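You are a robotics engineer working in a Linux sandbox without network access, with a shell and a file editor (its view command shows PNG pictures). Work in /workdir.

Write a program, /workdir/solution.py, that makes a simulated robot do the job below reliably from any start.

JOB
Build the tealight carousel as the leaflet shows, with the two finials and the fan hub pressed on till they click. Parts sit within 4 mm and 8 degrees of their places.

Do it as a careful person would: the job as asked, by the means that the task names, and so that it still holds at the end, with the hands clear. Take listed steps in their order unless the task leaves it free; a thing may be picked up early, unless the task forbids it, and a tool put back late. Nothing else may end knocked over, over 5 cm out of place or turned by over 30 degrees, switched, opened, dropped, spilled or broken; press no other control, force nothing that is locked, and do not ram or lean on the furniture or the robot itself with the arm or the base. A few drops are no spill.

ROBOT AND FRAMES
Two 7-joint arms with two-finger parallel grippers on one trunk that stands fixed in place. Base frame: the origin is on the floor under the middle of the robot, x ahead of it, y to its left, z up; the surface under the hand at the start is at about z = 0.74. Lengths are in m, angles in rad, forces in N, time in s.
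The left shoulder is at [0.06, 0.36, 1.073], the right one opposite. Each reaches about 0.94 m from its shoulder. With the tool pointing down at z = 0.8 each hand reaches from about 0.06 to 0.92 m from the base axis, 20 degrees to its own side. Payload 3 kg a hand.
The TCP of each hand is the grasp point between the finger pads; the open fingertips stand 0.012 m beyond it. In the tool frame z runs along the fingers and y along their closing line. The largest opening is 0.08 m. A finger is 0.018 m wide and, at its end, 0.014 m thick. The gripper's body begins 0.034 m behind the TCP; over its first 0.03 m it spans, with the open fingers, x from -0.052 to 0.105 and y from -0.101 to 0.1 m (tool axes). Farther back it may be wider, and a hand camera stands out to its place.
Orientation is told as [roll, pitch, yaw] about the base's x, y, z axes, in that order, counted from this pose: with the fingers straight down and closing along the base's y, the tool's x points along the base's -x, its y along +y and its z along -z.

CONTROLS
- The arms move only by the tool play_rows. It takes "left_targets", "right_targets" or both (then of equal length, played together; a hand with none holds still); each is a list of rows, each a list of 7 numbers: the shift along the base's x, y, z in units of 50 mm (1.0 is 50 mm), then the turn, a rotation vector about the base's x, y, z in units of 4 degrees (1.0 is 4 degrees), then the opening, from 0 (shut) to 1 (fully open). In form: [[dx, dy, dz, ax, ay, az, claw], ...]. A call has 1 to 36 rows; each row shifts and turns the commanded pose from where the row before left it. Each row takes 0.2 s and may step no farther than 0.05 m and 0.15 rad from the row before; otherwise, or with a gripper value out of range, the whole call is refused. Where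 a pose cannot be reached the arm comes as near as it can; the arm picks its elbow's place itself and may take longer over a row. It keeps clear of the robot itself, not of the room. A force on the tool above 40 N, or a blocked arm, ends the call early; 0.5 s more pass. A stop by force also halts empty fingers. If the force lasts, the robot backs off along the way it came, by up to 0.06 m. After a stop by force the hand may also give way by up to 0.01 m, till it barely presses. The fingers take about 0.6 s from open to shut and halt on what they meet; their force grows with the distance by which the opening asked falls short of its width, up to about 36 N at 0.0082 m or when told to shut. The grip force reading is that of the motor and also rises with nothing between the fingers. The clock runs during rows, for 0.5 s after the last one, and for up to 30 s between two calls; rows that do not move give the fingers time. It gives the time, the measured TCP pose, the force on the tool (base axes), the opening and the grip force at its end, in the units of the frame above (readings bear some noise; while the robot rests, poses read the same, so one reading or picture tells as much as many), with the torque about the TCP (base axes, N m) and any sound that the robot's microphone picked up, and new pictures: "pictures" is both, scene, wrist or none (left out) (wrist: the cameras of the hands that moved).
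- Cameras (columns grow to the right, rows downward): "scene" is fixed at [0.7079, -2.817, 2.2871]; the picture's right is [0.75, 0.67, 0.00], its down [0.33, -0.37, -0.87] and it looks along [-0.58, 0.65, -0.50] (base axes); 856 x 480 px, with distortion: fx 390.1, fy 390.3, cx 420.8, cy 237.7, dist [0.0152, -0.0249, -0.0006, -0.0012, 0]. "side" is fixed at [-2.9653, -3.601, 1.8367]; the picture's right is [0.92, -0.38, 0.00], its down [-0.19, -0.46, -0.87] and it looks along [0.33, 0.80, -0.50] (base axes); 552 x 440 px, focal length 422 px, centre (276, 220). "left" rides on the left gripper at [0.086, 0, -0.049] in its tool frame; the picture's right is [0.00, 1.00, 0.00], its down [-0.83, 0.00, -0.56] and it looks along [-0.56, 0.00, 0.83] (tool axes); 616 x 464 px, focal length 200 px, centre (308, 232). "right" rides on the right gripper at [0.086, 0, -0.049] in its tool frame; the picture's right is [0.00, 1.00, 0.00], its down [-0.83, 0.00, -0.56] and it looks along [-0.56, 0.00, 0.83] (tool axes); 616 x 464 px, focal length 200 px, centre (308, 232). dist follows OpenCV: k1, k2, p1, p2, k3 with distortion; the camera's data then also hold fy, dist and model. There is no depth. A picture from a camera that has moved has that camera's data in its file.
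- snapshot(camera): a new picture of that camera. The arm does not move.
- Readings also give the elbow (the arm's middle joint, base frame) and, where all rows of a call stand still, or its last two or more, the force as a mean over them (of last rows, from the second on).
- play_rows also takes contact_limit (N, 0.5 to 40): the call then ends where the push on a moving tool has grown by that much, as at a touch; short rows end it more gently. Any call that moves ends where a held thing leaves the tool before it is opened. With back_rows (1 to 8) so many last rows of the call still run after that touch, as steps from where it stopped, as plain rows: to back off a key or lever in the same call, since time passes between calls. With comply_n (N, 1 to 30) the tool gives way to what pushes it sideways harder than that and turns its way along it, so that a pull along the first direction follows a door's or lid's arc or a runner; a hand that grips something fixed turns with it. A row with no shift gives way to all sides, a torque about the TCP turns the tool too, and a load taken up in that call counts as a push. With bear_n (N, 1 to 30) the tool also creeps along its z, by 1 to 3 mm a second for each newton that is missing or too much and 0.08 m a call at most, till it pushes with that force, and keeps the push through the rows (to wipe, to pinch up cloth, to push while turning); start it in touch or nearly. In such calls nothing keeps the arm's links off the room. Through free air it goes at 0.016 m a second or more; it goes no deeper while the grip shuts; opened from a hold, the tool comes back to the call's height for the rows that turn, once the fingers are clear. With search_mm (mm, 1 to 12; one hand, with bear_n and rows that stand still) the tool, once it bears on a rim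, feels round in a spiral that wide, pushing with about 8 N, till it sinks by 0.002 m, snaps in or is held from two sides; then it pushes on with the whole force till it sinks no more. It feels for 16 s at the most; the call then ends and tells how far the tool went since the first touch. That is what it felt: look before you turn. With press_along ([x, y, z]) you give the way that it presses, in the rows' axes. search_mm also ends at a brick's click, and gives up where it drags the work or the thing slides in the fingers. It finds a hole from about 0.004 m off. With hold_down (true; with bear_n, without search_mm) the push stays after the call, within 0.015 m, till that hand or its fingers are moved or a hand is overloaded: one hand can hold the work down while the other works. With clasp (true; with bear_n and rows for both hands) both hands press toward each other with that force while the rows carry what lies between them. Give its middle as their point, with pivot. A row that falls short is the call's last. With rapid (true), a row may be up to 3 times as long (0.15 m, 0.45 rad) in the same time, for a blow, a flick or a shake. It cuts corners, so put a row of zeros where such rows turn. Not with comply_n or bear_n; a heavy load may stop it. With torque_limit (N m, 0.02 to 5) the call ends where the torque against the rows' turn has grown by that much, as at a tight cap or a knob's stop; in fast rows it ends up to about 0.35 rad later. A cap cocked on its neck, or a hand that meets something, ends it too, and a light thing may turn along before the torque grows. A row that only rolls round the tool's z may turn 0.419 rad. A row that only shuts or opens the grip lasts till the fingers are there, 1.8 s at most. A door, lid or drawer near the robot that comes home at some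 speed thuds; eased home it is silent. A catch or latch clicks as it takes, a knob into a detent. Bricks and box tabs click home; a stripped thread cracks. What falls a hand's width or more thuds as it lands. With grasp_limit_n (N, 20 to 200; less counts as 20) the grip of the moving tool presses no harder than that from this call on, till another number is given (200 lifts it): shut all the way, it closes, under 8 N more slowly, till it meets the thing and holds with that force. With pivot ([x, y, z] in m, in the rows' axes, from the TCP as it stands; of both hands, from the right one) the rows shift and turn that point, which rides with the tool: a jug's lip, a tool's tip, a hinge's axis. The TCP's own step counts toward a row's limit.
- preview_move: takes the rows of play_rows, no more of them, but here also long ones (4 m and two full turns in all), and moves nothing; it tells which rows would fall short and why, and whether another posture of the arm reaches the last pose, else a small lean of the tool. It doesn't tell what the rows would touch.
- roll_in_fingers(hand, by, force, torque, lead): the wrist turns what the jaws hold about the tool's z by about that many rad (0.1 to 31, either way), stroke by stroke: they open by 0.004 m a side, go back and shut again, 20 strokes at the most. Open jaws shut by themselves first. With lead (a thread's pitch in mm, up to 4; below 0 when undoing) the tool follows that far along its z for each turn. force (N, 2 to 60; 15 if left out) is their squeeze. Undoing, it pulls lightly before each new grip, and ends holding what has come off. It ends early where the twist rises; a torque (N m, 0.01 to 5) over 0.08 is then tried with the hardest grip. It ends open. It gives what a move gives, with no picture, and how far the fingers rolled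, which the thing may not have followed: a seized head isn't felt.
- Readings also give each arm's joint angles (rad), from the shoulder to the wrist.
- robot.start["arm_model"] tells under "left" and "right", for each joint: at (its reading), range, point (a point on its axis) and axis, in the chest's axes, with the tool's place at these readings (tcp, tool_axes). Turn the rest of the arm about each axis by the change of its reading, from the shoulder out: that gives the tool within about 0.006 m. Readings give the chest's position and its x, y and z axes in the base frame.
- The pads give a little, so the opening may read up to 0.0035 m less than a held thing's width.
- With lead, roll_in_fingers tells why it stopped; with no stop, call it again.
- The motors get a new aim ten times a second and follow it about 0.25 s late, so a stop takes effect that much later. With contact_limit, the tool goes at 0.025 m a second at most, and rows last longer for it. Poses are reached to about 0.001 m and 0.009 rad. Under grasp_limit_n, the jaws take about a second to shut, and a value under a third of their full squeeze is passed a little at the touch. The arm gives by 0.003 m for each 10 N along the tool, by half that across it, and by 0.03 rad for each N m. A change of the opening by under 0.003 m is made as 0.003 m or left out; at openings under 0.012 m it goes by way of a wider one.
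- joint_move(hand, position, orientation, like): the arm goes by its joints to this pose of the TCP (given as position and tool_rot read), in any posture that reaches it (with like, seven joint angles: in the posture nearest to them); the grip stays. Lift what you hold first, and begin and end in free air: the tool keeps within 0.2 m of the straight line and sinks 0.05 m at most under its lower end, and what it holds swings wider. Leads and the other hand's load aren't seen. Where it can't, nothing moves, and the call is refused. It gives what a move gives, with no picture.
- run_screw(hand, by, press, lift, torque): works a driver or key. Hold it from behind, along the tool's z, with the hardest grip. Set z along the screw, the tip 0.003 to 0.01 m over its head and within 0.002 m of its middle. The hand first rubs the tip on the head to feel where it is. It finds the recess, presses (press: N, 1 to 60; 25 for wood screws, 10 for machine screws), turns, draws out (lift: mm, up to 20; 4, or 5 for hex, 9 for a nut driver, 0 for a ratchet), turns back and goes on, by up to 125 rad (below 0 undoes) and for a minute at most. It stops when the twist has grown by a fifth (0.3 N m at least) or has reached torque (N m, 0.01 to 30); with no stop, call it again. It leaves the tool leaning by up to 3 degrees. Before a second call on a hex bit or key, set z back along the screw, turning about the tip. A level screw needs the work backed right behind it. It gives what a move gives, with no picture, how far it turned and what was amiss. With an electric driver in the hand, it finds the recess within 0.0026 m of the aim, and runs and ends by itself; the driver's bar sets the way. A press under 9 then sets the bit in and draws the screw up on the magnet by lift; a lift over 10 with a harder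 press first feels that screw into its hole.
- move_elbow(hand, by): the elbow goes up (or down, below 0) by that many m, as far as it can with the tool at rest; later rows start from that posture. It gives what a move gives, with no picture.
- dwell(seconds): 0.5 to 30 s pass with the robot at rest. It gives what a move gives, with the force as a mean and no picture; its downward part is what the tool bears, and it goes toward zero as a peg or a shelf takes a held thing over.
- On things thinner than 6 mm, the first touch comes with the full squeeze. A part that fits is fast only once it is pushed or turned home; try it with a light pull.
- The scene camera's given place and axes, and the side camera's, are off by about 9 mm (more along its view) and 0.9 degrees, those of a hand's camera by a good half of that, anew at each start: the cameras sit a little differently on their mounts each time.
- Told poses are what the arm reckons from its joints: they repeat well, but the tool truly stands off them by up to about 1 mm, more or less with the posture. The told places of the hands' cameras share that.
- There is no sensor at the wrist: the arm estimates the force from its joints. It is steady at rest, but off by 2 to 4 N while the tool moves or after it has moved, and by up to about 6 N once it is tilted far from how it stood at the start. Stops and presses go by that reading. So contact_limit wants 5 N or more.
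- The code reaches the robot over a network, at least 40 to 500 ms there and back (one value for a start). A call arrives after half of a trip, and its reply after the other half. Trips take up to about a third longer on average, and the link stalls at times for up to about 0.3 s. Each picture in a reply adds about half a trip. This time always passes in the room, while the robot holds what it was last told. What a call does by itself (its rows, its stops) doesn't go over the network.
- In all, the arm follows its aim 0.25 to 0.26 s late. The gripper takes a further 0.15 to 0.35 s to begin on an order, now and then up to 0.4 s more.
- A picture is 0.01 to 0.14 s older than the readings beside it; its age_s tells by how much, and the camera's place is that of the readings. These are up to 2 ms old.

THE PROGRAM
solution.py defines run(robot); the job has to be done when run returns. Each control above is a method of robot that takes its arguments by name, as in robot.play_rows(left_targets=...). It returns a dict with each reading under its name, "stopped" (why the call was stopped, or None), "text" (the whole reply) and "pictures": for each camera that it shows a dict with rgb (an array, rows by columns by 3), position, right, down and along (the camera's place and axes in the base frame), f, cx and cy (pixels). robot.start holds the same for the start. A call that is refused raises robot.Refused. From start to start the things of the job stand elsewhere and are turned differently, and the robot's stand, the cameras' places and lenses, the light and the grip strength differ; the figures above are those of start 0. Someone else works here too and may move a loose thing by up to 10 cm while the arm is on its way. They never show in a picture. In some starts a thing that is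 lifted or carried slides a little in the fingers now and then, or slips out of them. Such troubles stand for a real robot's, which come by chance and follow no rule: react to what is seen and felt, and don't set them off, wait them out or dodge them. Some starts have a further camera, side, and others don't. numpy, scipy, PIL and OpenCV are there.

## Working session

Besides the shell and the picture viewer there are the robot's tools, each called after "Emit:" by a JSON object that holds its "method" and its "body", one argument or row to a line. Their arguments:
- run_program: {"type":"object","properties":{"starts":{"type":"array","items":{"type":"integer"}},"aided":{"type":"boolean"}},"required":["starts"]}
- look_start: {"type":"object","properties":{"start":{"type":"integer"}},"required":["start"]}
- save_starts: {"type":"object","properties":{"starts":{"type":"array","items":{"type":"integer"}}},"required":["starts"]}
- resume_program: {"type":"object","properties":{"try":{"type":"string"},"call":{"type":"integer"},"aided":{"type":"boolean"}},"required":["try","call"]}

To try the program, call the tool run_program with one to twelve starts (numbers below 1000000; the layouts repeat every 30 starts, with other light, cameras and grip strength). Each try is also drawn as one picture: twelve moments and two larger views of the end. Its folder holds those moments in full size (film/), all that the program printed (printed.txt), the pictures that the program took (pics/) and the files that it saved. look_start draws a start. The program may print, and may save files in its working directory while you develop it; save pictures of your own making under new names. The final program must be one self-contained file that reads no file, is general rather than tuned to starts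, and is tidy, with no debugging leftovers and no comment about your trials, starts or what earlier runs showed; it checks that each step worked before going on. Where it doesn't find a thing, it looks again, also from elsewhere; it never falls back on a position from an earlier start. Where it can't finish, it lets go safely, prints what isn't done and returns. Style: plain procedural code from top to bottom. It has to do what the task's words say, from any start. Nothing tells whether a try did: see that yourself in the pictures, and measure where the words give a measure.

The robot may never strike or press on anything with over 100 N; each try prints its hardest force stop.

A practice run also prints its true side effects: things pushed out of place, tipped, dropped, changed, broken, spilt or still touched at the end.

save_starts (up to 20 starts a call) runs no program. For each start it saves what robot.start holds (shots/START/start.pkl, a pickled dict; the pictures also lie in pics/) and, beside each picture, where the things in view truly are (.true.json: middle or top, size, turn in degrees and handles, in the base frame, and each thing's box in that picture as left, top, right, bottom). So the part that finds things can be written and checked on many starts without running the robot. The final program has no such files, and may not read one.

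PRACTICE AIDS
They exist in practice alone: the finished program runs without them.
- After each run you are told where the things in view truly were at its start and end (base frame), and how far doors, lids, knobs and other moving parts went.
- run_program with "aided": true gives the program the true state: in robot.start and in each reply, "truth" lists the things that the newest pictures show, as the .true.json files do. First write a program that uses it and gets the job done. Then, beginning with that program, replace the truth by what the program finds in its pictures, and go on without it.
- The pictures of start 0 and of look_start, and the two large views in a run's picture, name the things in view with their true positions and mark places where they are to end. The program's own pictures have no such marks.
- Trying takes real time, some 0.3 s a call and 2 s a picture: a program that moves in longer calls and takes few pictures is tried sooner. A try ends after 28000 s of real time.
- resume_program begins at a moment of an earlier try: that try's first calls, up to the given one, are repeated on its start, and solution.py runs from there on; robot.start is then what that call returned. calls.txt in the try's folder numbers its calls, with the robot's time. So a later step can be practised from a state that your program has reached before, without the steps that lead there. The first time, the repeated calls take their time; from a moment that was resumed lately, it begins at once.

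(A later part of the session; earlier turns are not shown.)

```bash
cd /workdir && cat src/e_room.py src/e_things.py src/g_grasp.py
```

```text
# ---------------------------------------------------------------- keeping clear

FAR = 0.03
UPPER_ARM, FOREARM = 0.327, 0.393
FOLDED, STRETCHED, BENT_BACK = 0.19, 0.71, -10
PARKED = {hand: frame([0.33, side * 0.55, 1.05]) @ FINGERS_DOWN for hand, side in zip(HANDS, (1, -1))}
PALM = [block((-23, 23), (-102, 102), (-33, -50)), block((-33, 33), (-102, 102), (-50, -100)),
        block((-53, 0), (-17, 17), (-39, -76)), block((68, 106), (-15, 15), (-33, -70)),
        np.vstack([block((70, 90), (-7, 7), [-60]), block((20, 45), (-7, 7), [-115])]),
        turned((46, -100), (60, -170), (60, -280))]


def solid(pieces):
    """Convex pieces as their face planes and as points along their edges, for measuring gaps."""
    hulls = [ConvexHull(corners) for corners in pieces]
    points = np.vstack(pieces + [
        np.linspace(hull.points[hull.simplices], hull.points[np.roll(hull.simplices, 1, axis=1)], 40).reshape(-1, 3)
        for hull in hulls])
    points = points[np.unique(np.round(points / 0.004), axis=0, return_index=True)[1]]
    return dict(points=points, low=points.min(axis=0) - FAR, high=points.max(axis=0) + FAR,
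                radius=norm(points, axis=1).max(), planes=[np.unique(hull.equations.round(6), axis=0) for hull in hulls])


@lru_cache(maxsize=None)
def solid_of(kind, pegs=True):
    return solid(PALM if kind == "palm" else [corners for colour, corners in PARTS[kind]["pieces"] if colour or pegs])


@lru_cache(maxsize=None)
def fingers(opening):
    return solid(finger_pieces(opening))


def distance_to(shape, points):
    points = points[((points > shape["low"]) & (points < shape["high"])).all(axis=1)]
    if not len(points):
        return FAR
    return min((points @ planes[:, :3].T + planes[:, 3]).max(axis=1).min() for planes in shape["planes"])


def gap(shape, pose, things):
    """The least distance, up to FAR, from a solid at a pose to the table and the things."""
    least = min(FAR, apply(pose, shape["points"])[:, 2].min() - STATE["table"])
    for thing in things:
        other = solid_of(thing["kind"])
        relative = inv(thing["pose"]) @ pose
        if norm(relative[:3, 3]) < shape["radius"] + other["radius"] + FAR:
            least = min(least, distance_to(other, apply(relative, shape["points"])),
                        distance_to(shape, apply(inv(relative), other["points"])))
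    return least


def others(*things):
    return [each for each in STATE["things"] if not any(each is thing for thing in things)]


def hand_gap(hand, tool):
    """The least distance from the hand and what it holds to anything else."""
    held = ARMS[hand]["held"]
    shapes = [(solid_of("palm"), tool), (fingers(held["width"] if held else round(ARMS[hand]["opening"], 3)), tool)]
    if held:
        shapes.append((solid_of(held["kind"]), tool @ held["hold"]))
    return min(gap(shape, pose, others(held)) for shape, pose in shapes)


def stretch(hand, tool):
    """The distance from the shoulder to the wrist, and how far the hand bends in from the line of the forearm."""
    axis = tool[..., :3, 2]
    arm = tool[..., :3, 3] - 0.207 * axis - SHOULDERS[hand]
    along, across = (arm * axis).sum(axis=-1), norm(np.cross(arm, axis), axis=-1) - 0.088
    length = np.hypot(along, across)
    forearm = np.arccos(np.clip((length ** 2 + FOREARM ** 2 - UPPER_ARM ** 2) / (2 * length * FOREARM), -1, 1))
    return length, np.degrees(np.arctan2(across, along) - forearm) - 12


def twist(hand, tool):
    """How far the wrist's last joint is from the middle of its range."""
    return abs(wrapped(heading(-tool[..., 0]) - heading(tool[..., :3, 3] - SHOULDERS[hand]) - WRIST_MIDDLE[hand]))


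def within_reach(hand, tool):
    """The pose shifted level, if need be, till the arm is neither stretched nor folded and its wrist not bent back."""
    outward = toward(heading(tool[:3, 3] - 0.207 * tool[:3, 2] - SHOULDERS[hand]))
    for _ in range(8):
        length, bend = stretch(hand, tool)
        tool = shifted(tool, outward * (np.clip(length, FOLDED, STRETCHED) - length + 0.004 * max(BENT_BACK - bend, 0)))
    return tool


def way(hand, start, goal, height):
    """Tool poses that lead up to a height, across and down to the goal."""
    up, over = (raised(pose, max(height - pose[2, 3], 0)) for pose in (start, goal))
    poses = between(hand, start, up, 0.02) + [up] + between(hand, up, over, 0.035) + [over]
    return [within_reach(hand, pose) for pose in poses + between(hand, over, goal, 0.02)[:-1]] + [goal]


def feasible(hand, poses):
    """Asks the robot whether the arm can follow these poses."""
    some = [poses[k] for k in np.unique(np.linspace(0, len(poses) - 1, 30).round().astype(int))]
    try:
        reply = STATE["robot"].preview_move(**{hand + "_targets": rows_along(hand, some)})
    except STATE["robot"].Refused:
        return False
    return not any("fall short" in key for key in reply)


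def lowest_way(hand, goal):
    """The lowest way to the goal that keeps clear of everything."""
    start = aim_of(hand)
    for height in np.arange(max(start[2, 3], goal[2, 3]), 1.17, 0.015):
        across = between(hand, *(raised(pose, height - pose[2, 3]) for pose in (start, goal)), 0.02)
        if all(hand_gap(hand, within_reach(hand, pose)) > 0.014 for pose in across):
            return way(hand, start, goal, height)
    return way(hand, start, goal, 1.17)


def raise_elbow(hand):
    """Brings the elbow back over the arm if it has swung aside."""
    aside = toward(heading(tool_now(hand)[:3, 3] - SHOULDERS[hand]) + 90)
    if abs((STATE["reply"][hand + "_elbow"] - SHOULDERS[hand]) @ aside) > 0.1:
        STATE["reply"] = STATE["robot"].move_elbow(hand=hand, by=0.2)
        STATE.update(hand=hand, aim=tool_now(hand))


def unfold(hand):
    """Takes an arm that has turned over in itself high above the table and into its usual posture. Tells if it did."""
    joints, tool = STATE["reply"][hand + "_joint angles"], aim_of(hand)
    if max(abs(joints[2]), abs(joints[4])) < 1.2:
        return False
    bearing = heading(tool[:3, 3] - SHOULDERS[hand])
    home = SHOULDERS[hand] + 0.42 * toward(bearing) + 0.03 * UP
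    for ahead in (0.0, 0.05, 0.1, 0.15):
        poses = between(hand, tool, shifted(tool, ahead * toward(bearing) + (home[2] - tool[2, 3]) * UP), 0.02)
        if feasible(hand, poses):
            play(hand, poses)
            break
    say("unfold", hand, "at call", len(LOG) + OFFSET[0], np.round(joints, 2))  #DEV
    try:
        STATE["reply"] = STATE["robot"].joint_move(hand=hand, position=home.tolist(), orientation=[0, 0, np.radians(bearing)],
                                                   like=[-np.radians(bearing), -0.2, 0, 2.3, 0, 1.0, 0])
    except STATE["robot"].Refused:
        return False
    STATE.update(hand=hand, aim=tool_now(hand))
    return True


def go(hand, goal):
    """Takes the hand to the goal by the lowest clear way. Tells if it got there."""
    for attempt in range(2):
        poses = lowest_way(hand, goal)
        if feasible(hand, poses):
            stopped = play(hand, poses)["stopped"]
            if stopped or norm(step_between(tool_now(hand), goal)[:3]) < 0.005:
                return not stopped
        if attempt or not unfold(hand):
            return False


def park(hand):
    if apart(tool_now(hand), PARKED[hand]) > 0.05:
        if not go(hand, PARKED[hand]):
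            play(hand, lowest_way(hand, PARKED[hand]))
        raise_elbow(hand)


def make_room(hand):
    park(HANDS[1 - HANDS.index(hand)])


def travel(hand, goal):
    """Takes the hand to the goal, with the other one out of its way. Tells if it got there."""
    make_room(hand)
    return go(hand, goal)


def look_from(hand, tool):
    """A view from this tool pose, or from as near above it as is safe; no view where the arm can't get there."""
    make_room(hand)
    for lift in np.arange(0, 0.2, 0.01):
        goal = within_reach(hand, raised(tool, lift))
        if hand_gap(hand, goal) > 0.018:
            return [view_here(hand)] if twist(hand, goal) < 160 and go(hand, goal) else []
    return []


def camera_at(place, yaw, lean=0.0, roll=0.0):
    """The tool pose that has the hand's camera at this place."""
    return frame(place, yaw, -lean, roll) @ FINGERS_DOWN @ frame(-CAMERA_PLACE)


# ---------------------------------------------------------------- keeping track

# The leaflet's steps after the base: each part, what it goes on, and where.
STEPS = {
    "tealight": ("base", TEALIGHT_SPOTS), "turntable": ("base", [frame()]), "tree": ("turntable", TREE_SPOTS),
    "pillar": ("base", PILLAR_SPOTS), "beam": ("base", [frame(95 * MM * UP)]),
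    "finial": ("beam", [raised(spot, 12 * MM) for spot in PILLAR_SPOTS]), "hub": ("turntable", [frame(124 * MM * UP)]),
    "vane": ("hub", VANE_SPOTS),
}


def known(kind):
    return [thing for thing in STATE["things"] if thing["kind"] == kind]


def alike(kind, pose):
    """All poses in which a part looks as it does in this one."""
    if not PARTS[kind]["period"] and tilt(pose) > 7:
        return [frame(pose[:3, 3], heading(pose[:3, 2]), tilt(pose)) @ frame(yaw=yaw) for yaw in np.arange(0, 360, 7.5)]
    return [pose @ frame(yaw=yaw) for yaw in range(0, 360, PARTS[kind]["period"] or 15)]


def free_places(kind):
    """Where a part of this kind is still wanted."""
    host_kind, spots = STEPS[kind]
    return [dict(cost=0, pose=pose, host=host) for host in known(host_kind) for spot in spots
            if (host["host"] or host_kind == "base")
            and not any(thing["host"] and apart(thing["pose"], host["pose"] @ spot) < 0.01 for thing in known(kind))
            for pose in alike(kind, host["pose"] @ spot)]


def place_of(kind, pose, above):
    """The free place in which a part with this pose sits, or up to so much above it; None if there is none."""
    for place in free_places(kind):
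        step = step_between(place["pose"], pose)
        spin = step[5] if PARTS[kind]["period"] >= 180 else 0
        if norm(step[:2]) < 0.005 and -0.003 < step[2] < above and tilt(pose) < 8 and abs(spin) < 8:
            return place
    return None


def plausible(kind, pose):
    """Whether a part in this pose rests on something and passes through nothing but its own holes."""
    middle, tumbled = middle_of(dict(kind=kind, pose=pose)), tilt(pose) > 7
    if any(norm(middle_of(other) - middle) < 0.012 for other in known(kind)):
        return False
    if place_of(kind, pose, 0.025):
        return True
    if kind == "tealight" and not resting(apply(pose, solid_of(kind)["points"])[:, 2].min()):
        return False
    room = gap(solid_of(kind, tumbled), pose, others(*known("leaflet")))
    sunk = 0.008 if kind == "tealight" else 0.005
    return -sunk < room and (room < 0.005 or not tumbled and (room < 0.012 or not known("rack")))


def carry_along(thing, pose):
    """Notes a thing's new pose, and so that of all that sits on it."""
    for other in STATE["things"]:
        if other["host"] is thing:
            carry_along(other, pose @ inv(thing["pose"]) @ other["pose"])
    thing["pose"] = pose


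def unhidden(views, thing, *spared):
    """The views with all that may stand in front of the thing masked out, but for the spared things."""
    level, result = middle_of(thing)[2] + 0.002, []
    for view in views:
        held = ARMS[view["hand"]]["held"]
        if held:
            held["pose"] = view["tool"] @ held["hold"]
        result.append(masked(view, [corners for other in others(thing, *spared) if other["kind"] != "leaflet"
                                    for corners in corners_of(other) if corners[:, 2].max() > level]))
    return result


def without(views, kinds):
    """The views with all known things of these kinds masked out."""
    hidden = [corners for thing in STATE["things"] if thing["kind"] in kinds for corners in corners_of(thing)]
    return [masked(view, hidden) for view in views]


def as_seen(thing):
    """The thing's part without the holes that are filled."""
    part = PARTS[thing["kind"]]
    filled = [other["pose"][:2, 3] for other in STATE["things"] if other["host"] is thing
              or thing["kind"] == "beam" and other["host"]]
    holes = [hole for hole in part["holes"]
             if all(norm(apply(thing["pose"], hole.mean(axis=0))[:2] - each) > 0.009 for each in filled)]
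    return dict(part, holes=holes, period=part["period"] if len(holes) == len(part["holes"]) else 30)


def may_be_at(views, part, pose, least):
    """Whether the views show a part at this pose, or too little of the place to tell."""
    edges = [find_edges(view, part, pose, 2) for view in views]
    note("   shown", sum(len(rows) for rows in edges), round(support(views, pose, edges), 2))  #DEV
    return sum(len(rows) for rows in edges) < 25 or support(views, pose, edges) > least


def remeasure(thing, views):
    """The thing's pose as the views show it near where it was."""
    kind, pose, part = thing["kind"], thing["pose"], as_seen(thing)
    tumbled = tilt(pose) > 7 and not thing["host"]
    sway = 6 if tumbled or kind == "vane" or kind == "beam" and not thing["host"] else 2.5 if kind in ("pillar", "turntable", "hub") else 0
    spin = 6 if tumbled or part["holes"] or part["period"] >= 180 else 0
    start = pose if sway > 3 else frame(pose[:3, 3], heading(pose[:3, 0]))
    if kind == "turntable" and not tumbled:
        start = lean_onto_spindle(views, pose)
    starts = along_axis(PARTS[kind], start) if kind in KIT and not thing["host"] else [start]
    pose, good = best_fit(views, bare(part) if tumbled else part, starts, [4, 4, 3 if tumbled else 1, sway, sway, spin])
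    note("locate", thing["kind"], len(views), round(good, 2), (step_between(thing["pose"], pose) / [MM, MM, MM, 1, 1, 1]).round(1), pose[:3, 3], "tilt %.1f" % tilt(pose))  #DEV
    record("locate", thing, views, pose, good)  #DEV
    return pose


def locate(thing, views):
    """Measures a thing anew from close by. Tells if it is there, in the last view too."""
    part, views = as_seen(thing), unhidden(views, thing)
    pose = remeasure(thing, views)
    there = may_be_at(views, part, pose, 0.33) and may_be_at(views[-1:], part, pose, 0.2)
    if there:
        carry_along(thing, pose)
    return there


def in_place(thing, views):
    """Whether the views agree with where a thing is thought to be."""
    part, views = as_seen(thing), unhidden(views, thing)
    if may_be_at(views, part, thing["pose"], 0.5):
        return True
    pose = remeasure(thing, views)
    moved = norm(middle_of(dict(thing, pose=pose)) - middle_of(thing))
    sway = 0.012 if thing["kind"] == "vane" else 0.006
    return moved < sway and tilt(inv(pose) @ thing["pose"]) < 12 and may_be_at(views, part, pose, 0.4)


# ---------------------------------------------------------------- choosing a grasp

# Where the pads may take each part, best at the first point, how wide it is there and how far it goes into its place (mm).
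GRIPS = {
    "tealight": (block([0], [0], (12, 9, 6, 3)), 38, 7), "turntable": (block([0], [0], (113, 85, 60)), 5.4, 14),
    "tree": (block([0], [0], [12.5]), 23, 8), "pillar": (block([0], [0], (86, 50)), 17.5, 14),
    "beam": (block((0, 35, -35, 65, -65), [0], [7]), 24, 37), "finial": (block([0], [0], [5.5]), 15, 8),
    "hub": (block([0], [0], [18]), 58, 8), "vane": (block([14], [0], [5.5]), 10, 10),
}
LEANS = [0] + [side * lean for lean in (8, 15, 22, 30, 38, 46, 55, 65) for side in (1, -1)]
# Where the hand can't take a part squarely, it may take it with so much roll.
ROLLS = [0, 11, -11, 24, -24]
# The tilts at which a part may be set down to be taken anew: it then stands, or falls upright or onto its rim.
RELEASES = {"tealight": (0, 15, 30, 45, 90, 105), "hub": (0, 30, 60, 86, 98), "finial": (0, 15), "tree": (0,)}
UNREACHABLE = {hand: [] for hand in HANDS}


def opening_for(kind):
    return round((GRIPS[kind][1] + 12) * MM, 3)


def entry_of(kind):
    return GRIPS[kind][2] * MM


def grasps(kind, tumbled, roll):
    """Tool poses in a part's frame, each with its cost; more of them for a part that has fallen over."""
    period, points = PARTS[kind]["period"] or 15, GRIPS[kind][0]
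    spins = range(0, period, 180 if period >= 180 else 15)
    leans = range(-180, 180, 5) if tumbled else LEANS
    return [(abs(lean) / (100 if tumbled else 25) + (depth * MM + norm(point - points[0])) / 0.02,
             frame(point, spin, roll=roll) @ frame(pitch=lean) @ FINGERS_DOWN @ frame([0, 0, -depth * MM]))
            for point, spin, lean, depth in product(points, spins, leans, (3.5, 6.5, 9.5))]


def spare_places(thing):
    """Clear spots on the base and the trays, with the part more upright than now or, at more cost, just as it lies."""
    kind, now = thing["kind"], tilt(thing["pose"])
    corners = np.vstack([each for _, each in PARTS[kind]["pieces"]])
    middle = (corners.min(axis=0) + corners.max(axis=0)) / 2
    room = solid([turned(*((norm(corners - middle, axis=1).max() / MM + 15, z) for z in (4, 60)))])
    spots = [known("base")[0]["pose"][:3, 3]] + [
        spot for tray in known("tray") + known("rack")
        for spot in apply(tray["pose"], block(range(-100, 101, 50), range(-80, 81, 80), [0]))]
    spots = [spot for spot in spots if gap(room, frame(spot), others(thing)) > 0.001]
    places = []
    for slant in [each for each in RELEASES.get(kind, ()) if each < now - 10] + [now]:
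        for pose in alike(kind, thing["pose"])[::1 if PARTS[kind]["period"] else 24]:
            righted = nudged(pose, np.r_[-pose[:3, 3], (now - slant) * toward(heading(pose[:3, 2]) - 90)])
            for each in (frame(yaw=yaw) @ righted for yaw in range(0, 360, 20)):
                foot = np.r_[apply(each, middle)[:2], apply(each, corners)[:, 2].min()]
                places += [dict(cost=slant / 45 + (slant == now), pose=shifted(each, spot - foot), host=None)
                           for spot in spots]
    return places


def strains(hand, tools):
    """How awkward each of these tool poses is for the arm."""
    lean, turn, (length, bend) = 180 - tilt(tools), twist(hand, tools), stretch(hand, tools)
    barred = (lean > 75) | (turn > 157) | (bend < BENT_BACK) | (length > STRETCHED)
    barred |= np.minimum(length, stretch(hand, raised(tools, 0.035))[0]) < FOLDED
    barred |= norm(tools[:, :2, 3] - SHOULDERS[hand][:2] * [1, -1], axis=1) < 0.36
    barred |= (tools[:, 2, :3] @ np.vstack(PALM[:-1]).T).min(axis=1) + tools[:, 2, 3] < STATE["table"] + 0.005
    for pose in UNREACHABLE[hand]:
        barred |= (norm(tools[:, :, 3] - pose[:, 3], axis=1) < 0.01) & (norm(tools - pose, axis=(1, 2)) < 0.3)
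    cost = (turn / 180) ** 2 + (lean / 60) ** 2 + 8 * np.abs(length - np.clip(length, 0.25, 0.57))
    return np.where(barred, np.inf, cost + np.maximum(10 - bend, 0) / 20)


def crowding(tool, opening, things):
    """How tight the open hand's way straight down to a pose is."""
    total = 0
    for lift in (0, 0.008, 0.025, 0.05, 0.09):
        for shape, least in ((fingers(opening), 1.4 * MM), (solid_of("palm"), 5 * MM)):
            room = gap(shape, raised(tool, lift), things)
            if room < least:
                return np.inf
            total += 0.4 * least * (1 / room - 1 / FAR)
    return total


def easiest(tools, costs, bound, opening, things):
    """Which of the tool poses is the cheapest with its crowding added, if any is under the bound, and its cost."""
    best = None
    for index in np.argsort(costs):
        if costs[index] + 0.5 >= bound:
            break
        cost = costs[index] + crowding(tools[index], opening, things)
        if cost < bound:
            best, bound = index, cost
    return best, bound


def choose(thing, targets, roll):
    """The best way to get a thing to one of the targets: the hand, the thing's pose, the grasp and the target."""
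    kind, options = thing["kind"], []
    sources, places = np.array(alike(kind, thing["pose"])), np.array([target["pose"] for target in targets])
    for cost, grasp in grasps(kind, tilt(thing["pose"]) > 10, roll):
        for hand in HANDS:
            taking = strains(hand, sources @ grasp) + cost + 0.1 * (hand != STATE["hand"])
            if taking.min() < np.inf:
                giving = strains(hand, places @ grasp) + [target["cost"] for target in targets]
                options.append((taking.min() + giving.min(), hand, grasp, taking, giving))
    best, bound = None, np.inf
    for least, hand, grasp, taking, giving in sorted(options, key=itemgetter(0)):
        if least + 1.0 >= bound:
            break
        source, first = easiest(sources @ grasp, taking, bound - giving.min(), opening_for(kind), STATE["things"])
        if source is not None:
            target, second = easiest(places @ grasp, giving, bound - first, opening_for(kind), others(thing))
            if target is not None:
                best, bound = (hand, sources[source], grasp, targets[target]), first + second
    note("choose", kind, "roll", roll, round(bound, 2), *(best and (best[0], coordinates(best[0], best[1] @ best[2]).round(3), coordinates(best[0], best[3]["pose"] @ best[2]).round(3), "tilt", round(tilt(best[3]["pose"]))) or ()))  #DEV
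    return best


def plan(thing, targets, roll):
    """A choice of hand, grasp and target that the robot says it can reach."""
    for _ in range(16):
        choice = choose(thing, targets, roll) if targets else None
        if choice is None:
            break
        hand, source, grasp, target = choice
        make_room(hand)
        raise_elbow(hand)
        poses = [aim_of(hand)]
        for tool in (source @ grasp, target["pose"] @ grasp):
            poses += way(hand, poses[-1], tool, tool[2, 3] + 0.1)
            if not feasible(hand, poses):
                if not unfold(hand):
                    UNREACHABLE[hand].append(tool)
                break
        else:
            return choice
    return None
```

```bash
cd /workdir && cat src/f_survey.py; for r in 120 121 122 124 125 126 130 131; do echo == $r; grep -E "CHECKPOINT|SAY" runs/025_start$r/notes.txt | tail -n 14 | cut -c1-110 | tr '\n' ';'; echo; done
```

```text
# ---------------------------------------------------------------- finding the kit

# How many there are of each part and how high its middle stands over the table in the tray (mm).
KIT = {"hub": (1, 33), "finial": (2, 25), "tree": (3, 38), "turntable": (1, 27), "pillar": (2, 75), "beam": (1, 30),
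       "vane": (6, 36), "tealight": (4, 25)}
PALE_WOOD = {"turntable", "pillar", "vane"}
# The support above which a sighting leaves no doubt.
SURE = 0.68
# Views for calibrating: yaw from the arm's bearing, lean, roll, and the camera's distance and height from the base.
BASE_VIEWS = [(0, 0, 0, 0.10, 0.27), (-80, 0, 0, 0.06, 0.20), (0, 0, 20, 0.06, 0.20), (80, 0, 0, 0.06, 0.20),
              (0, 25, 0, 0.14, 0.16), (0, -20, 0, 0.0, 0.22)]
# Views of each side of the table: the camera's place from the base's middle, yaw and lean.
SIDE_VIEWS = {
    "left": [((-0.30, 0.20, 0.15), 0, -20), ((-0.08, 0.04, 0.18), 70, 0), ((-0.03, 0.22, 0.20), 0, 0),
             ((0.06, 0.40, 0.20), -90, 0), ((0.23, 0.22, 0.21), -165, 0)],
    "right": [((-0.18, -0.25, 0.22), 0, 0), ((-0.05, -0.52, 0.22), 60, 0), ((0.0, -0.28, 0.24), -45, 0)],
}


def white_of(pixels):
    """The colour of the lighter half of the grey among these pixels."""
    grey = pixels[np.ptp(np.log(pixels + 0.02), axis=1) < 0.25]
    return np.median(grey[grey.sum(axis=1) >= np.median(grey.sum(axis=1))], axis=0)


def balance(hand, views, points):
    """Sets the hand's white from the grey that its views show at these points."""
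    pixels = [project(view, points) for view in views]
    ARMS[hand]["white"] = white_of(np.vstack(
        [sample(view["rgb"], each)[sample(view["free"], each) > 0.99] for view, each in zip(views, pixels)]))
    for view in views:
        view.update(white=np.float32(ARMS[hand]["white"]), maps={})


def find_base():
    """Finds the base and the leaflet roughly, at first from where the hands stand."""
    table = lattice([0.58, 0, STATE["table"]], [0.26, 0.4, 0], 0.01)
    for attempt in range(3):
        views = []
        for hand, side in zip(HANDS, (1, -1)):
            if attempt:
                move(hand, frame([0.25 + 0.15 * attempt, side * 0.2, 1.1], -side * 15) @ FINGERS_DOWN)
            views.append(view_here(hand))
            balance(hand, views[-1:], table)
        base, score = find_flat(views, "base", table + 0.02 * UP, [-90])
        behind = lattice(base[:3, 3] + [0.18, 0, -0.02], [0.09, 0.16, 0], 0.01)
        leaflet, shown = find_flat(views, "leaflet", behind, range(-9, 10, 3))
        if score > 0.35 and shown > 0.15:
            STATE["things"] += [dict(kind="base", pose=base, host=None), dict(kind="leaflet", pose=leaflet, host=None)]
            return True
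    return False


def calibrate(hand):
    """Finds the hand camera's white and its true place on the hand by looking at the base. Gives the views."""
    base = known("base")[0]
    views = []
    for extra in (0.0, 0.03):
        bearing = heading(base["pose"][:3, 3] - SHOULDERS[hand])
        for turn, lean, roll, back, height in BASE_VIEWS:
            place = base["pose"][:3, 3] - (back + extra) * toward(bearing + turn) + (height + extra) * UP
            place[2] = max(place[2], STATE["table"] + 0.235) if turn or roll else place[2]
            views += look_from(hand, camera_at(place, bearing + turn, lean, roll))
        if len(views) < 4:
            continue
        balance(hand, views, apply(base["pose"], ring(120, -20)))
        start = find_flat(views[:1], "base", lattice(base["pose"][:3, 3], [0.12, 0.12, 0], 0.008), [-90])[0]
        ARMS[hand]["mount"], pose, good = solve_mount(views, start)
        if good > 0.5:
            base["pose"], STATE["table"] = pose, pose[2, 3] - 0.02
            return [aim_view(view, ARMS[hand]["mount"]) for view in views]
    return []


def missing(kind):
    return len(known(kind)) < KIT[kind][0]


def likely_places(views, part, places, turns):
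    """Those of the places that show most of the part's colour, and how well it shows there in each of the turns."""
    colour, inside = probes(part)
    if "spot" in part and len(turns) > 1:
        shown = np.max([colour_score([view], colour, places[:, None] + part["spot"]) for view in views], axis=0)
    else:
        shown = colour_score(views, colour, places[:, None])
    places = places[np.argsort(-shown)[:np.clip(np.sum(shown > 0.2), 1, 12000 if len(turns) < 5 else 3000)]]
    scores = np.vstack([pose_scores(views, part, some[:, None], turns)
                        for some in np.array_split(places, len(places) * len(turns) // 8000 + 1)])
    if "spot" in part:
        heights = (part["pieces"][0][1] - inside.mean(axis=0)) @ turns[:, 2].T
        scores *= resting(places[:, 2:] + heights.min(axis=0))
    return places, scores


def sightings(views, kind, part, places, tumbled):
    """Yields poses at which the views may show a part that is missing, each with its support, the likeliest first."""
    fakes = {"leaflet", kind} | (PALE_WOOD if kind in PALE_WOOD else set())
    backdrop = fakes | {"base"} if kind == "beam" else fakes
    turns, inside = attitudes(part, tumbled), probes(part)[1]
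    middle = frame(inside.mean(axis=0))
    sway = 15 if tumbled else 3 if part["period"] >= 180 else 0
    play = [4, 4, 4, sway, sway, 12 if sway else 0]
    ends = [middle @ frame(roll=roll) @ inv(middle) for roll in ((0, 180) if tumbled and "spot" not in part else [0])]
    places, scores = likely_places(without(views, backdrop), part, places, turns)
    fits = 0
    while missing(kind) and scores.max() > 0.3 and fits < 14:
        place, turn = np.unravel_index(np.argmax(scores), scores.shape)
        scores[norm(places - places[place], axis=1) < 0.01] = 0
        pose, score = climb(without(views, backdrop), part, places[place], turns[turn], play)
        fits += 1 if score > 0.35 else 0.2
        if score > 0.35:
            pose, good = max((best_fit(without(views, fakes), bare(part) if tumbled else part,
                                       along_axis(part, pose @ end), play) for end in ends), key=itemgetter(1))
            note("  cand", kind, tumbled, ((pose @ middle)[:3, 3] - known("base")[0]["pose"][:3, 3]) / MM, round(tilt(pose)), "score %.2f good %.2f low %.1f" % (score, good, (apply(pose, solid_of(kind)["points"])[:, 2].min() - STATE["table"]) / MM), plausible(kind, pose))  #DEV
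            yield pose, good
            scores[cdist(places, apply(pose, inside)).min(axis=1) < (0.014 if good > SURE else 0)] = 0


def admit(kind, pose):
    """Notes a part that has been sighted, if one is missing and it can lie there."""
    if missing(kind) and plausible(kind, pose):
        place = None if kind in PINS else place_of(kind, pose, 0.003)
        STATE["things"].append(dict(kind=kind, pose=pose, host=place and place["host"]))


def seek(views, kind, centre, reach):
    """Looks in the views for those of a kind that are missing, upright at first, and notes the ones that it finds.

    It takes a doubtful sighting only if no better one turns up.
    """
    doubtful = []
    passes = [(PARTS[kind], False), (PARTS[kind], True)] + [(UNDERSIDE, True)] * (kind == "tealight")
    for part, tumbled in passes:
        places = lattice([*centre[:2], STATE["table"] + (25 if tumbled else KIT[kind][1]) * MM], [*reach, 0.02], 0.004)
        if tumbled and any(thing["host"] for thing in known("turntable")):
            aloft = lattice(raised(known("base")[0]["pose"], 0.1)[:3, 3], [0.11, 0.11, 0.07], 0.005)
            places = np.vstack([places, aloft[(np.abs(aloft - centre)[:, :2] < reach).all(axis=1)]])
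        for pose, good in sightings(views, kind, part, places, tumbled) if views and missing(kind) else ():
            if good > SURE:
                admit(kind, pose)
            elif good > 0.5:
                doubtful.append((pose, good - 0.05 * tumbled))
    for pose, _ in sorted(doubtful, key=itemgetter(1), reverse=True):
        admit(kind, pose)


def find_leaflet(views):
    behind = lattice(known("base")[0]["pose"][:3, 3] + [0.18, 0, -0.02], [0.09, 0.16, 0], 0.01)
    rough = find_flat(views, "leaflet", behind, range(-9, 10, 3))[0]
    known("leaflet")[0]["pose"] = fit(views, PARTS["leaflet"], rough, [8, 8, 0, 0, 0, 3])[0]


def find_support(thing, views, least):
    """Finds the base or a tray within a hand's width of where it is thought to be."""
    part, pose = as_seen(thing), thing["pose"]
    views = without(unhidden(views, thing), ["leaflet"])
    yaws = heading(pose[:, 0]) + np.arange(-15, 16, 3)
    rough = find_flat(views, thing["kind"], lattice(pose[:3, 3], [0.12, 0.12, 0], 0.01), yaws)[0]
    if thing["kind"] == "base":
        rough[:3, :3] = pose[:3, :3]
        rough = fit(views, dict(part, holes=[]), rough, [8, 8, 0, 0, 0, 0], (14, 7, 3))[0]
        rough = spin_onto_holes(views, part, rough) if len(part["holes"]) > 2 else rough
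        pose, good = fit(views, part, rough, [2, 2, 0, 0, 0, 2])
    else:
        pose, good = max((fit(views, part, shifted(rough, by), [8, 8, 0, 0, 0, 3], (14, 7, 3, 2))
                          for by in lattice([0, 0, 0], [0.02, 0.02, 0], 0.02)), key=itemgetter(1))
    note("support", thing["kind"], round(good, 2), step_between(thing["pose"], pose) / [MM, MM, MM, 1, 1, 1])  #DEV
    if good > least:
        carry_along(thing, pose)


def survey(hand, views):
    """Finds the tray on the hand's side and the parts on and round it."""
    middle, side = known("base")[0]["pose"][:3, 3], 1 if hand == "left" else -1
    for place, yaw, lean in SIDE_VIEWS[hand]:
        views = views + look_from(hand, camera_at(middle + place, yaw, lean))
    for kind in KIT:
        if (kind in ("beam", "vane", "tealight")) == (hand == "left"):
            seek(views, kind, middle + [0, side * 0.3, 0], [0.3, 0.28])
    tray = dict(kind="rack" if hand == "left" else "tray", pose=frame(middle + [-0.03, side * 0.28, -0.002]), host=None)
    find_support(tray, views, 0.25)
    STATE["things"].append(tray)
    note("survey", hand, len(views), {kind: len(known(kind)) for kind in KIT})  #DEV
    record("survey", tray, views, tray["pose"], 0)  #DEV


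def look_round(centre):
    """Views of a place from several sides, by the nearer hand unless the other one holds a part."""
    hand = min(HANDS, key=lambda each: (not ARMS[each]["held"], norm(centre - SHOULDERS[each])))
    if not ARMS[hand]["held"]:
        ARMS[hand]["opening"] = 0.08
    bearing = heading(centre - SHOULDERS[hand]) + WRIST_MIDDLE[hand]
    place = np.r_[centre[:2], STATE["table"] + 0.225]
    views = [view for yaw in bearing + np.array([-135, -45, 45, 135])
             for view in look_from(hand, camera_at(place - 0.11 * toward(yaw), yaw))]
    for thing in known("base") + known("tray") + known("rack"):
        if views and norm((thing["pose"][:3, 3] - centre)[:2]) < 0.15 and not in_place(thing, views):
            find_support(thing, views, 0.5)
    return views


def search(centre, kinds):
    """Looks round a place, and then ever farther from it, till no part of these kinds is missing."""
    sweep = lattice(known("base")[0]["pose"][:3, 3] + [-0.03, 0, 0], [0.11, 0.44, 0], 0.22)
    for place in [centre, *sweep[np.argsort(norm(sweep - centre, axis=1))]]:
        views = look_round(place)
        for kind in KIT:
            seek(views, kind, place, [0.18, 0.18])
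        note("searched", place, len(views), {kind: len(known(kind)) for kind in KIT})  #DEV
        record("search", known("base")[0], views, known("base")[0]["pose"], 0)  #DEV
        if not any(map(missing, kinds)):
            break


def take_stock():
    """Finds the base, calibrates both cameras on it and finds the parts. Tells if the work can begin."""
    if not find_base():
        return False
    seen = []
    for hand in ("right", "left"):
        views = calibrate(hand)
        if not views:
            return False
        seen += views
        find_leaflet(seen)
        survey(hand, views)
    if any(map(missing, KIT)):
        search(known("base")[0]["pose"][:3, 3], KIT)
    return True


== 120
SAY will drop ['beam', 'turntable', 'tealight', 'hub'];CHECKPOINT 67 tealight real 113;SAY dropped tealight at call 81 [0.601, 0.034, 0.817] 0.0;SAY setback tealight at call 84 ;CHECKPOINT 96 tealight real 152;CHECKPOINT 123 tealight real 187;CHECKPOINT 153 tealight real 220;CHECKPOINT 182 tealight real 247;SAY setback tealight at call 196 shunt;CHECKPOINT 208 tealight real 267;CHECKPOINT 221 tealight real 288;CHECKPOINT 234 tealight real 318;
== 121
SAY dropped turntable at call 251 [0.719, -0.165, 1.004] 0.0;SAY setback turntable at call 254 ;CHECKPOINT 266 turntable real 330;CHECKPOINT 293 tree real 358;CHECKPOINT 320 tree real 394;CHECKPOINT 351 tree real 449;CHECKPOINT 379 pillar real 500;CHECKPOINT 406 pillar real 529;CHECKPOINT 433 beam real 553;SAY dropped beam at call 447 [0.697, 0.226, 0.936] 0.0;SAY setback beam at call 450 ;CHECKPOINT 462 beam real 581;CHECKPOINT 475 beam real 611;CHECKPOINT 488 beam real 644;
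== 122
SAY dropped tealight at call 81 [0.501, 0.137, 0.836] 0.0;SAY setback tealight at call 84 ;CHECKPOINT 96 tealight real 139;CHECKPOINT 123 tealight real 168;CHECKPOINT 151 tealight real 190;CHECKPOINT 178 tealight real 213;SAY setback tealight at call 193 ;CHECKPOINT 205 tealight real 231;CHECKPOINT 232 turntable real 254;SAY dropped turntable at call 248 [0.523, -0.086, 1.015] 0.0;SAY setback turntable at call 251 ;CHECKPOINT 263 turntable real 291;CHECKPOINT 276 turntable real 372;CHECKPOINT 289 turntable real 441;
== 124
CHECKPOINT 406 pillar real 538;CHECKPOINT 433 pillar real 563;CHECKPOINT 460 beam real 593;SAY dropped beam at call 476 [0.606, 0.153, 0.939] 0.0;SAY setback beam at call 479 ;CHECKPOINT 491 beam real 622;CHECKPOINT 522 finial real 656;CHECKPOINT 551 finial real 689;CHECKPOINT 578 hub real 721;SAY dropped hub at call 592 [0.631, 0.001, 0.95] 0.0;SAY setback hub at call 595 ;CHECKPOINT 610 hub real 763;SAY setback hub at call 632 shunt;CHECKPOINT 644 hub real 815;
== 125
SAY dropped turntable at call 346 [0.579, -0.168, 1.016] 0.0;SAY setback turntable at call 349 ;CHECKPOINT 361 turntable real 448;CHECKPOINT 390 tree real 478;CHECKPOINT 417 tree real 528;CHECKPOINT 444 tree real 572;CHECKPOINT 476 pillar real 627;CHECKPOINT 506 pillar real 655;CHECKPOINT 535 beam real 681;SAY dropped beam at call 549 [0.544, 0.211, 0.94] 0.0;SAY setback beam at call 552 ;CHECKPOINT 564 beam real 714;CHECKPOINT 577 beam real 741;CHECKPOINT 590 beam real 779;
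== 126
SAY will drop ['beam', 'turntable', 'tealight', 'hub'];CHECKPOINT 67 tealight real 153;SAY setback tealight at call 75 ;CHECKPOINT 87 tealight real 175;SAY dropped tealight at call 101 [0.625, 0.032, 0.835] 0.0;SAY setback tealight at call 104 ;CHECKPOINT 259 tealight real 415;CHECKPOINT 289 tealight real 445;CHECKPOINT 317 tealight real 469;SAY setback tealight at call 336 shunt;CHECKPOINT 494 tealight real 692;CHECKPOINT 522 tealight real 718;CHECKPOINT 680 tealight real 912;CHECKPOINT 839 tealight real 1093;
== 130
SAY dropped turntable at call 295 [0.424, 0.062, 0.999] 0.0;SAY setback turntable at call 298 ;CHECKPOINT 314 turntable real 386;CHECKPOINT 342 tree real 413;CHECKPOINT 373 tree real 465;CHECKPOINT 401 tree real 503;CHECKPOINT 433 pillar real 551;CHECKPOINT 463 pillar real 581;CHECKPOINT 491 beam real 607;SAY dropped beam at call 508 [0.464, 0.171, 0.936] 0.0;SAY setback beam at call 511 ;CHECKPOINT 523 beam real 634;CHECKPOINT 536 beam real 651;CHECKPOINT 549 beam real 670;
== 131
SAY dropped turntable at call 252 [0.68, 0.038, 1.006] 0.0;SAY setback turntable at call 255 ;CHECKPOINT 269 turntable real 403;CHECKPOINT 296 tree real 434;CHECKPOINT 325 tree real 478;CHECKPOINT 352 tree real 523;CHECKPOINT 384 pillar real 576;CHECKPOINT 414 pillar real 607;CHECKPOINT 441 beam real 632;SAY dropped beam at call 457 [0.69, 0.144, 0.937] 0.0;SAY setback beam at call 460 ;CHECKPOINT 485 beam real 686;CHECKPOINT 498 beam real 706;CHECKPOINT 511 beam real 723;
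```

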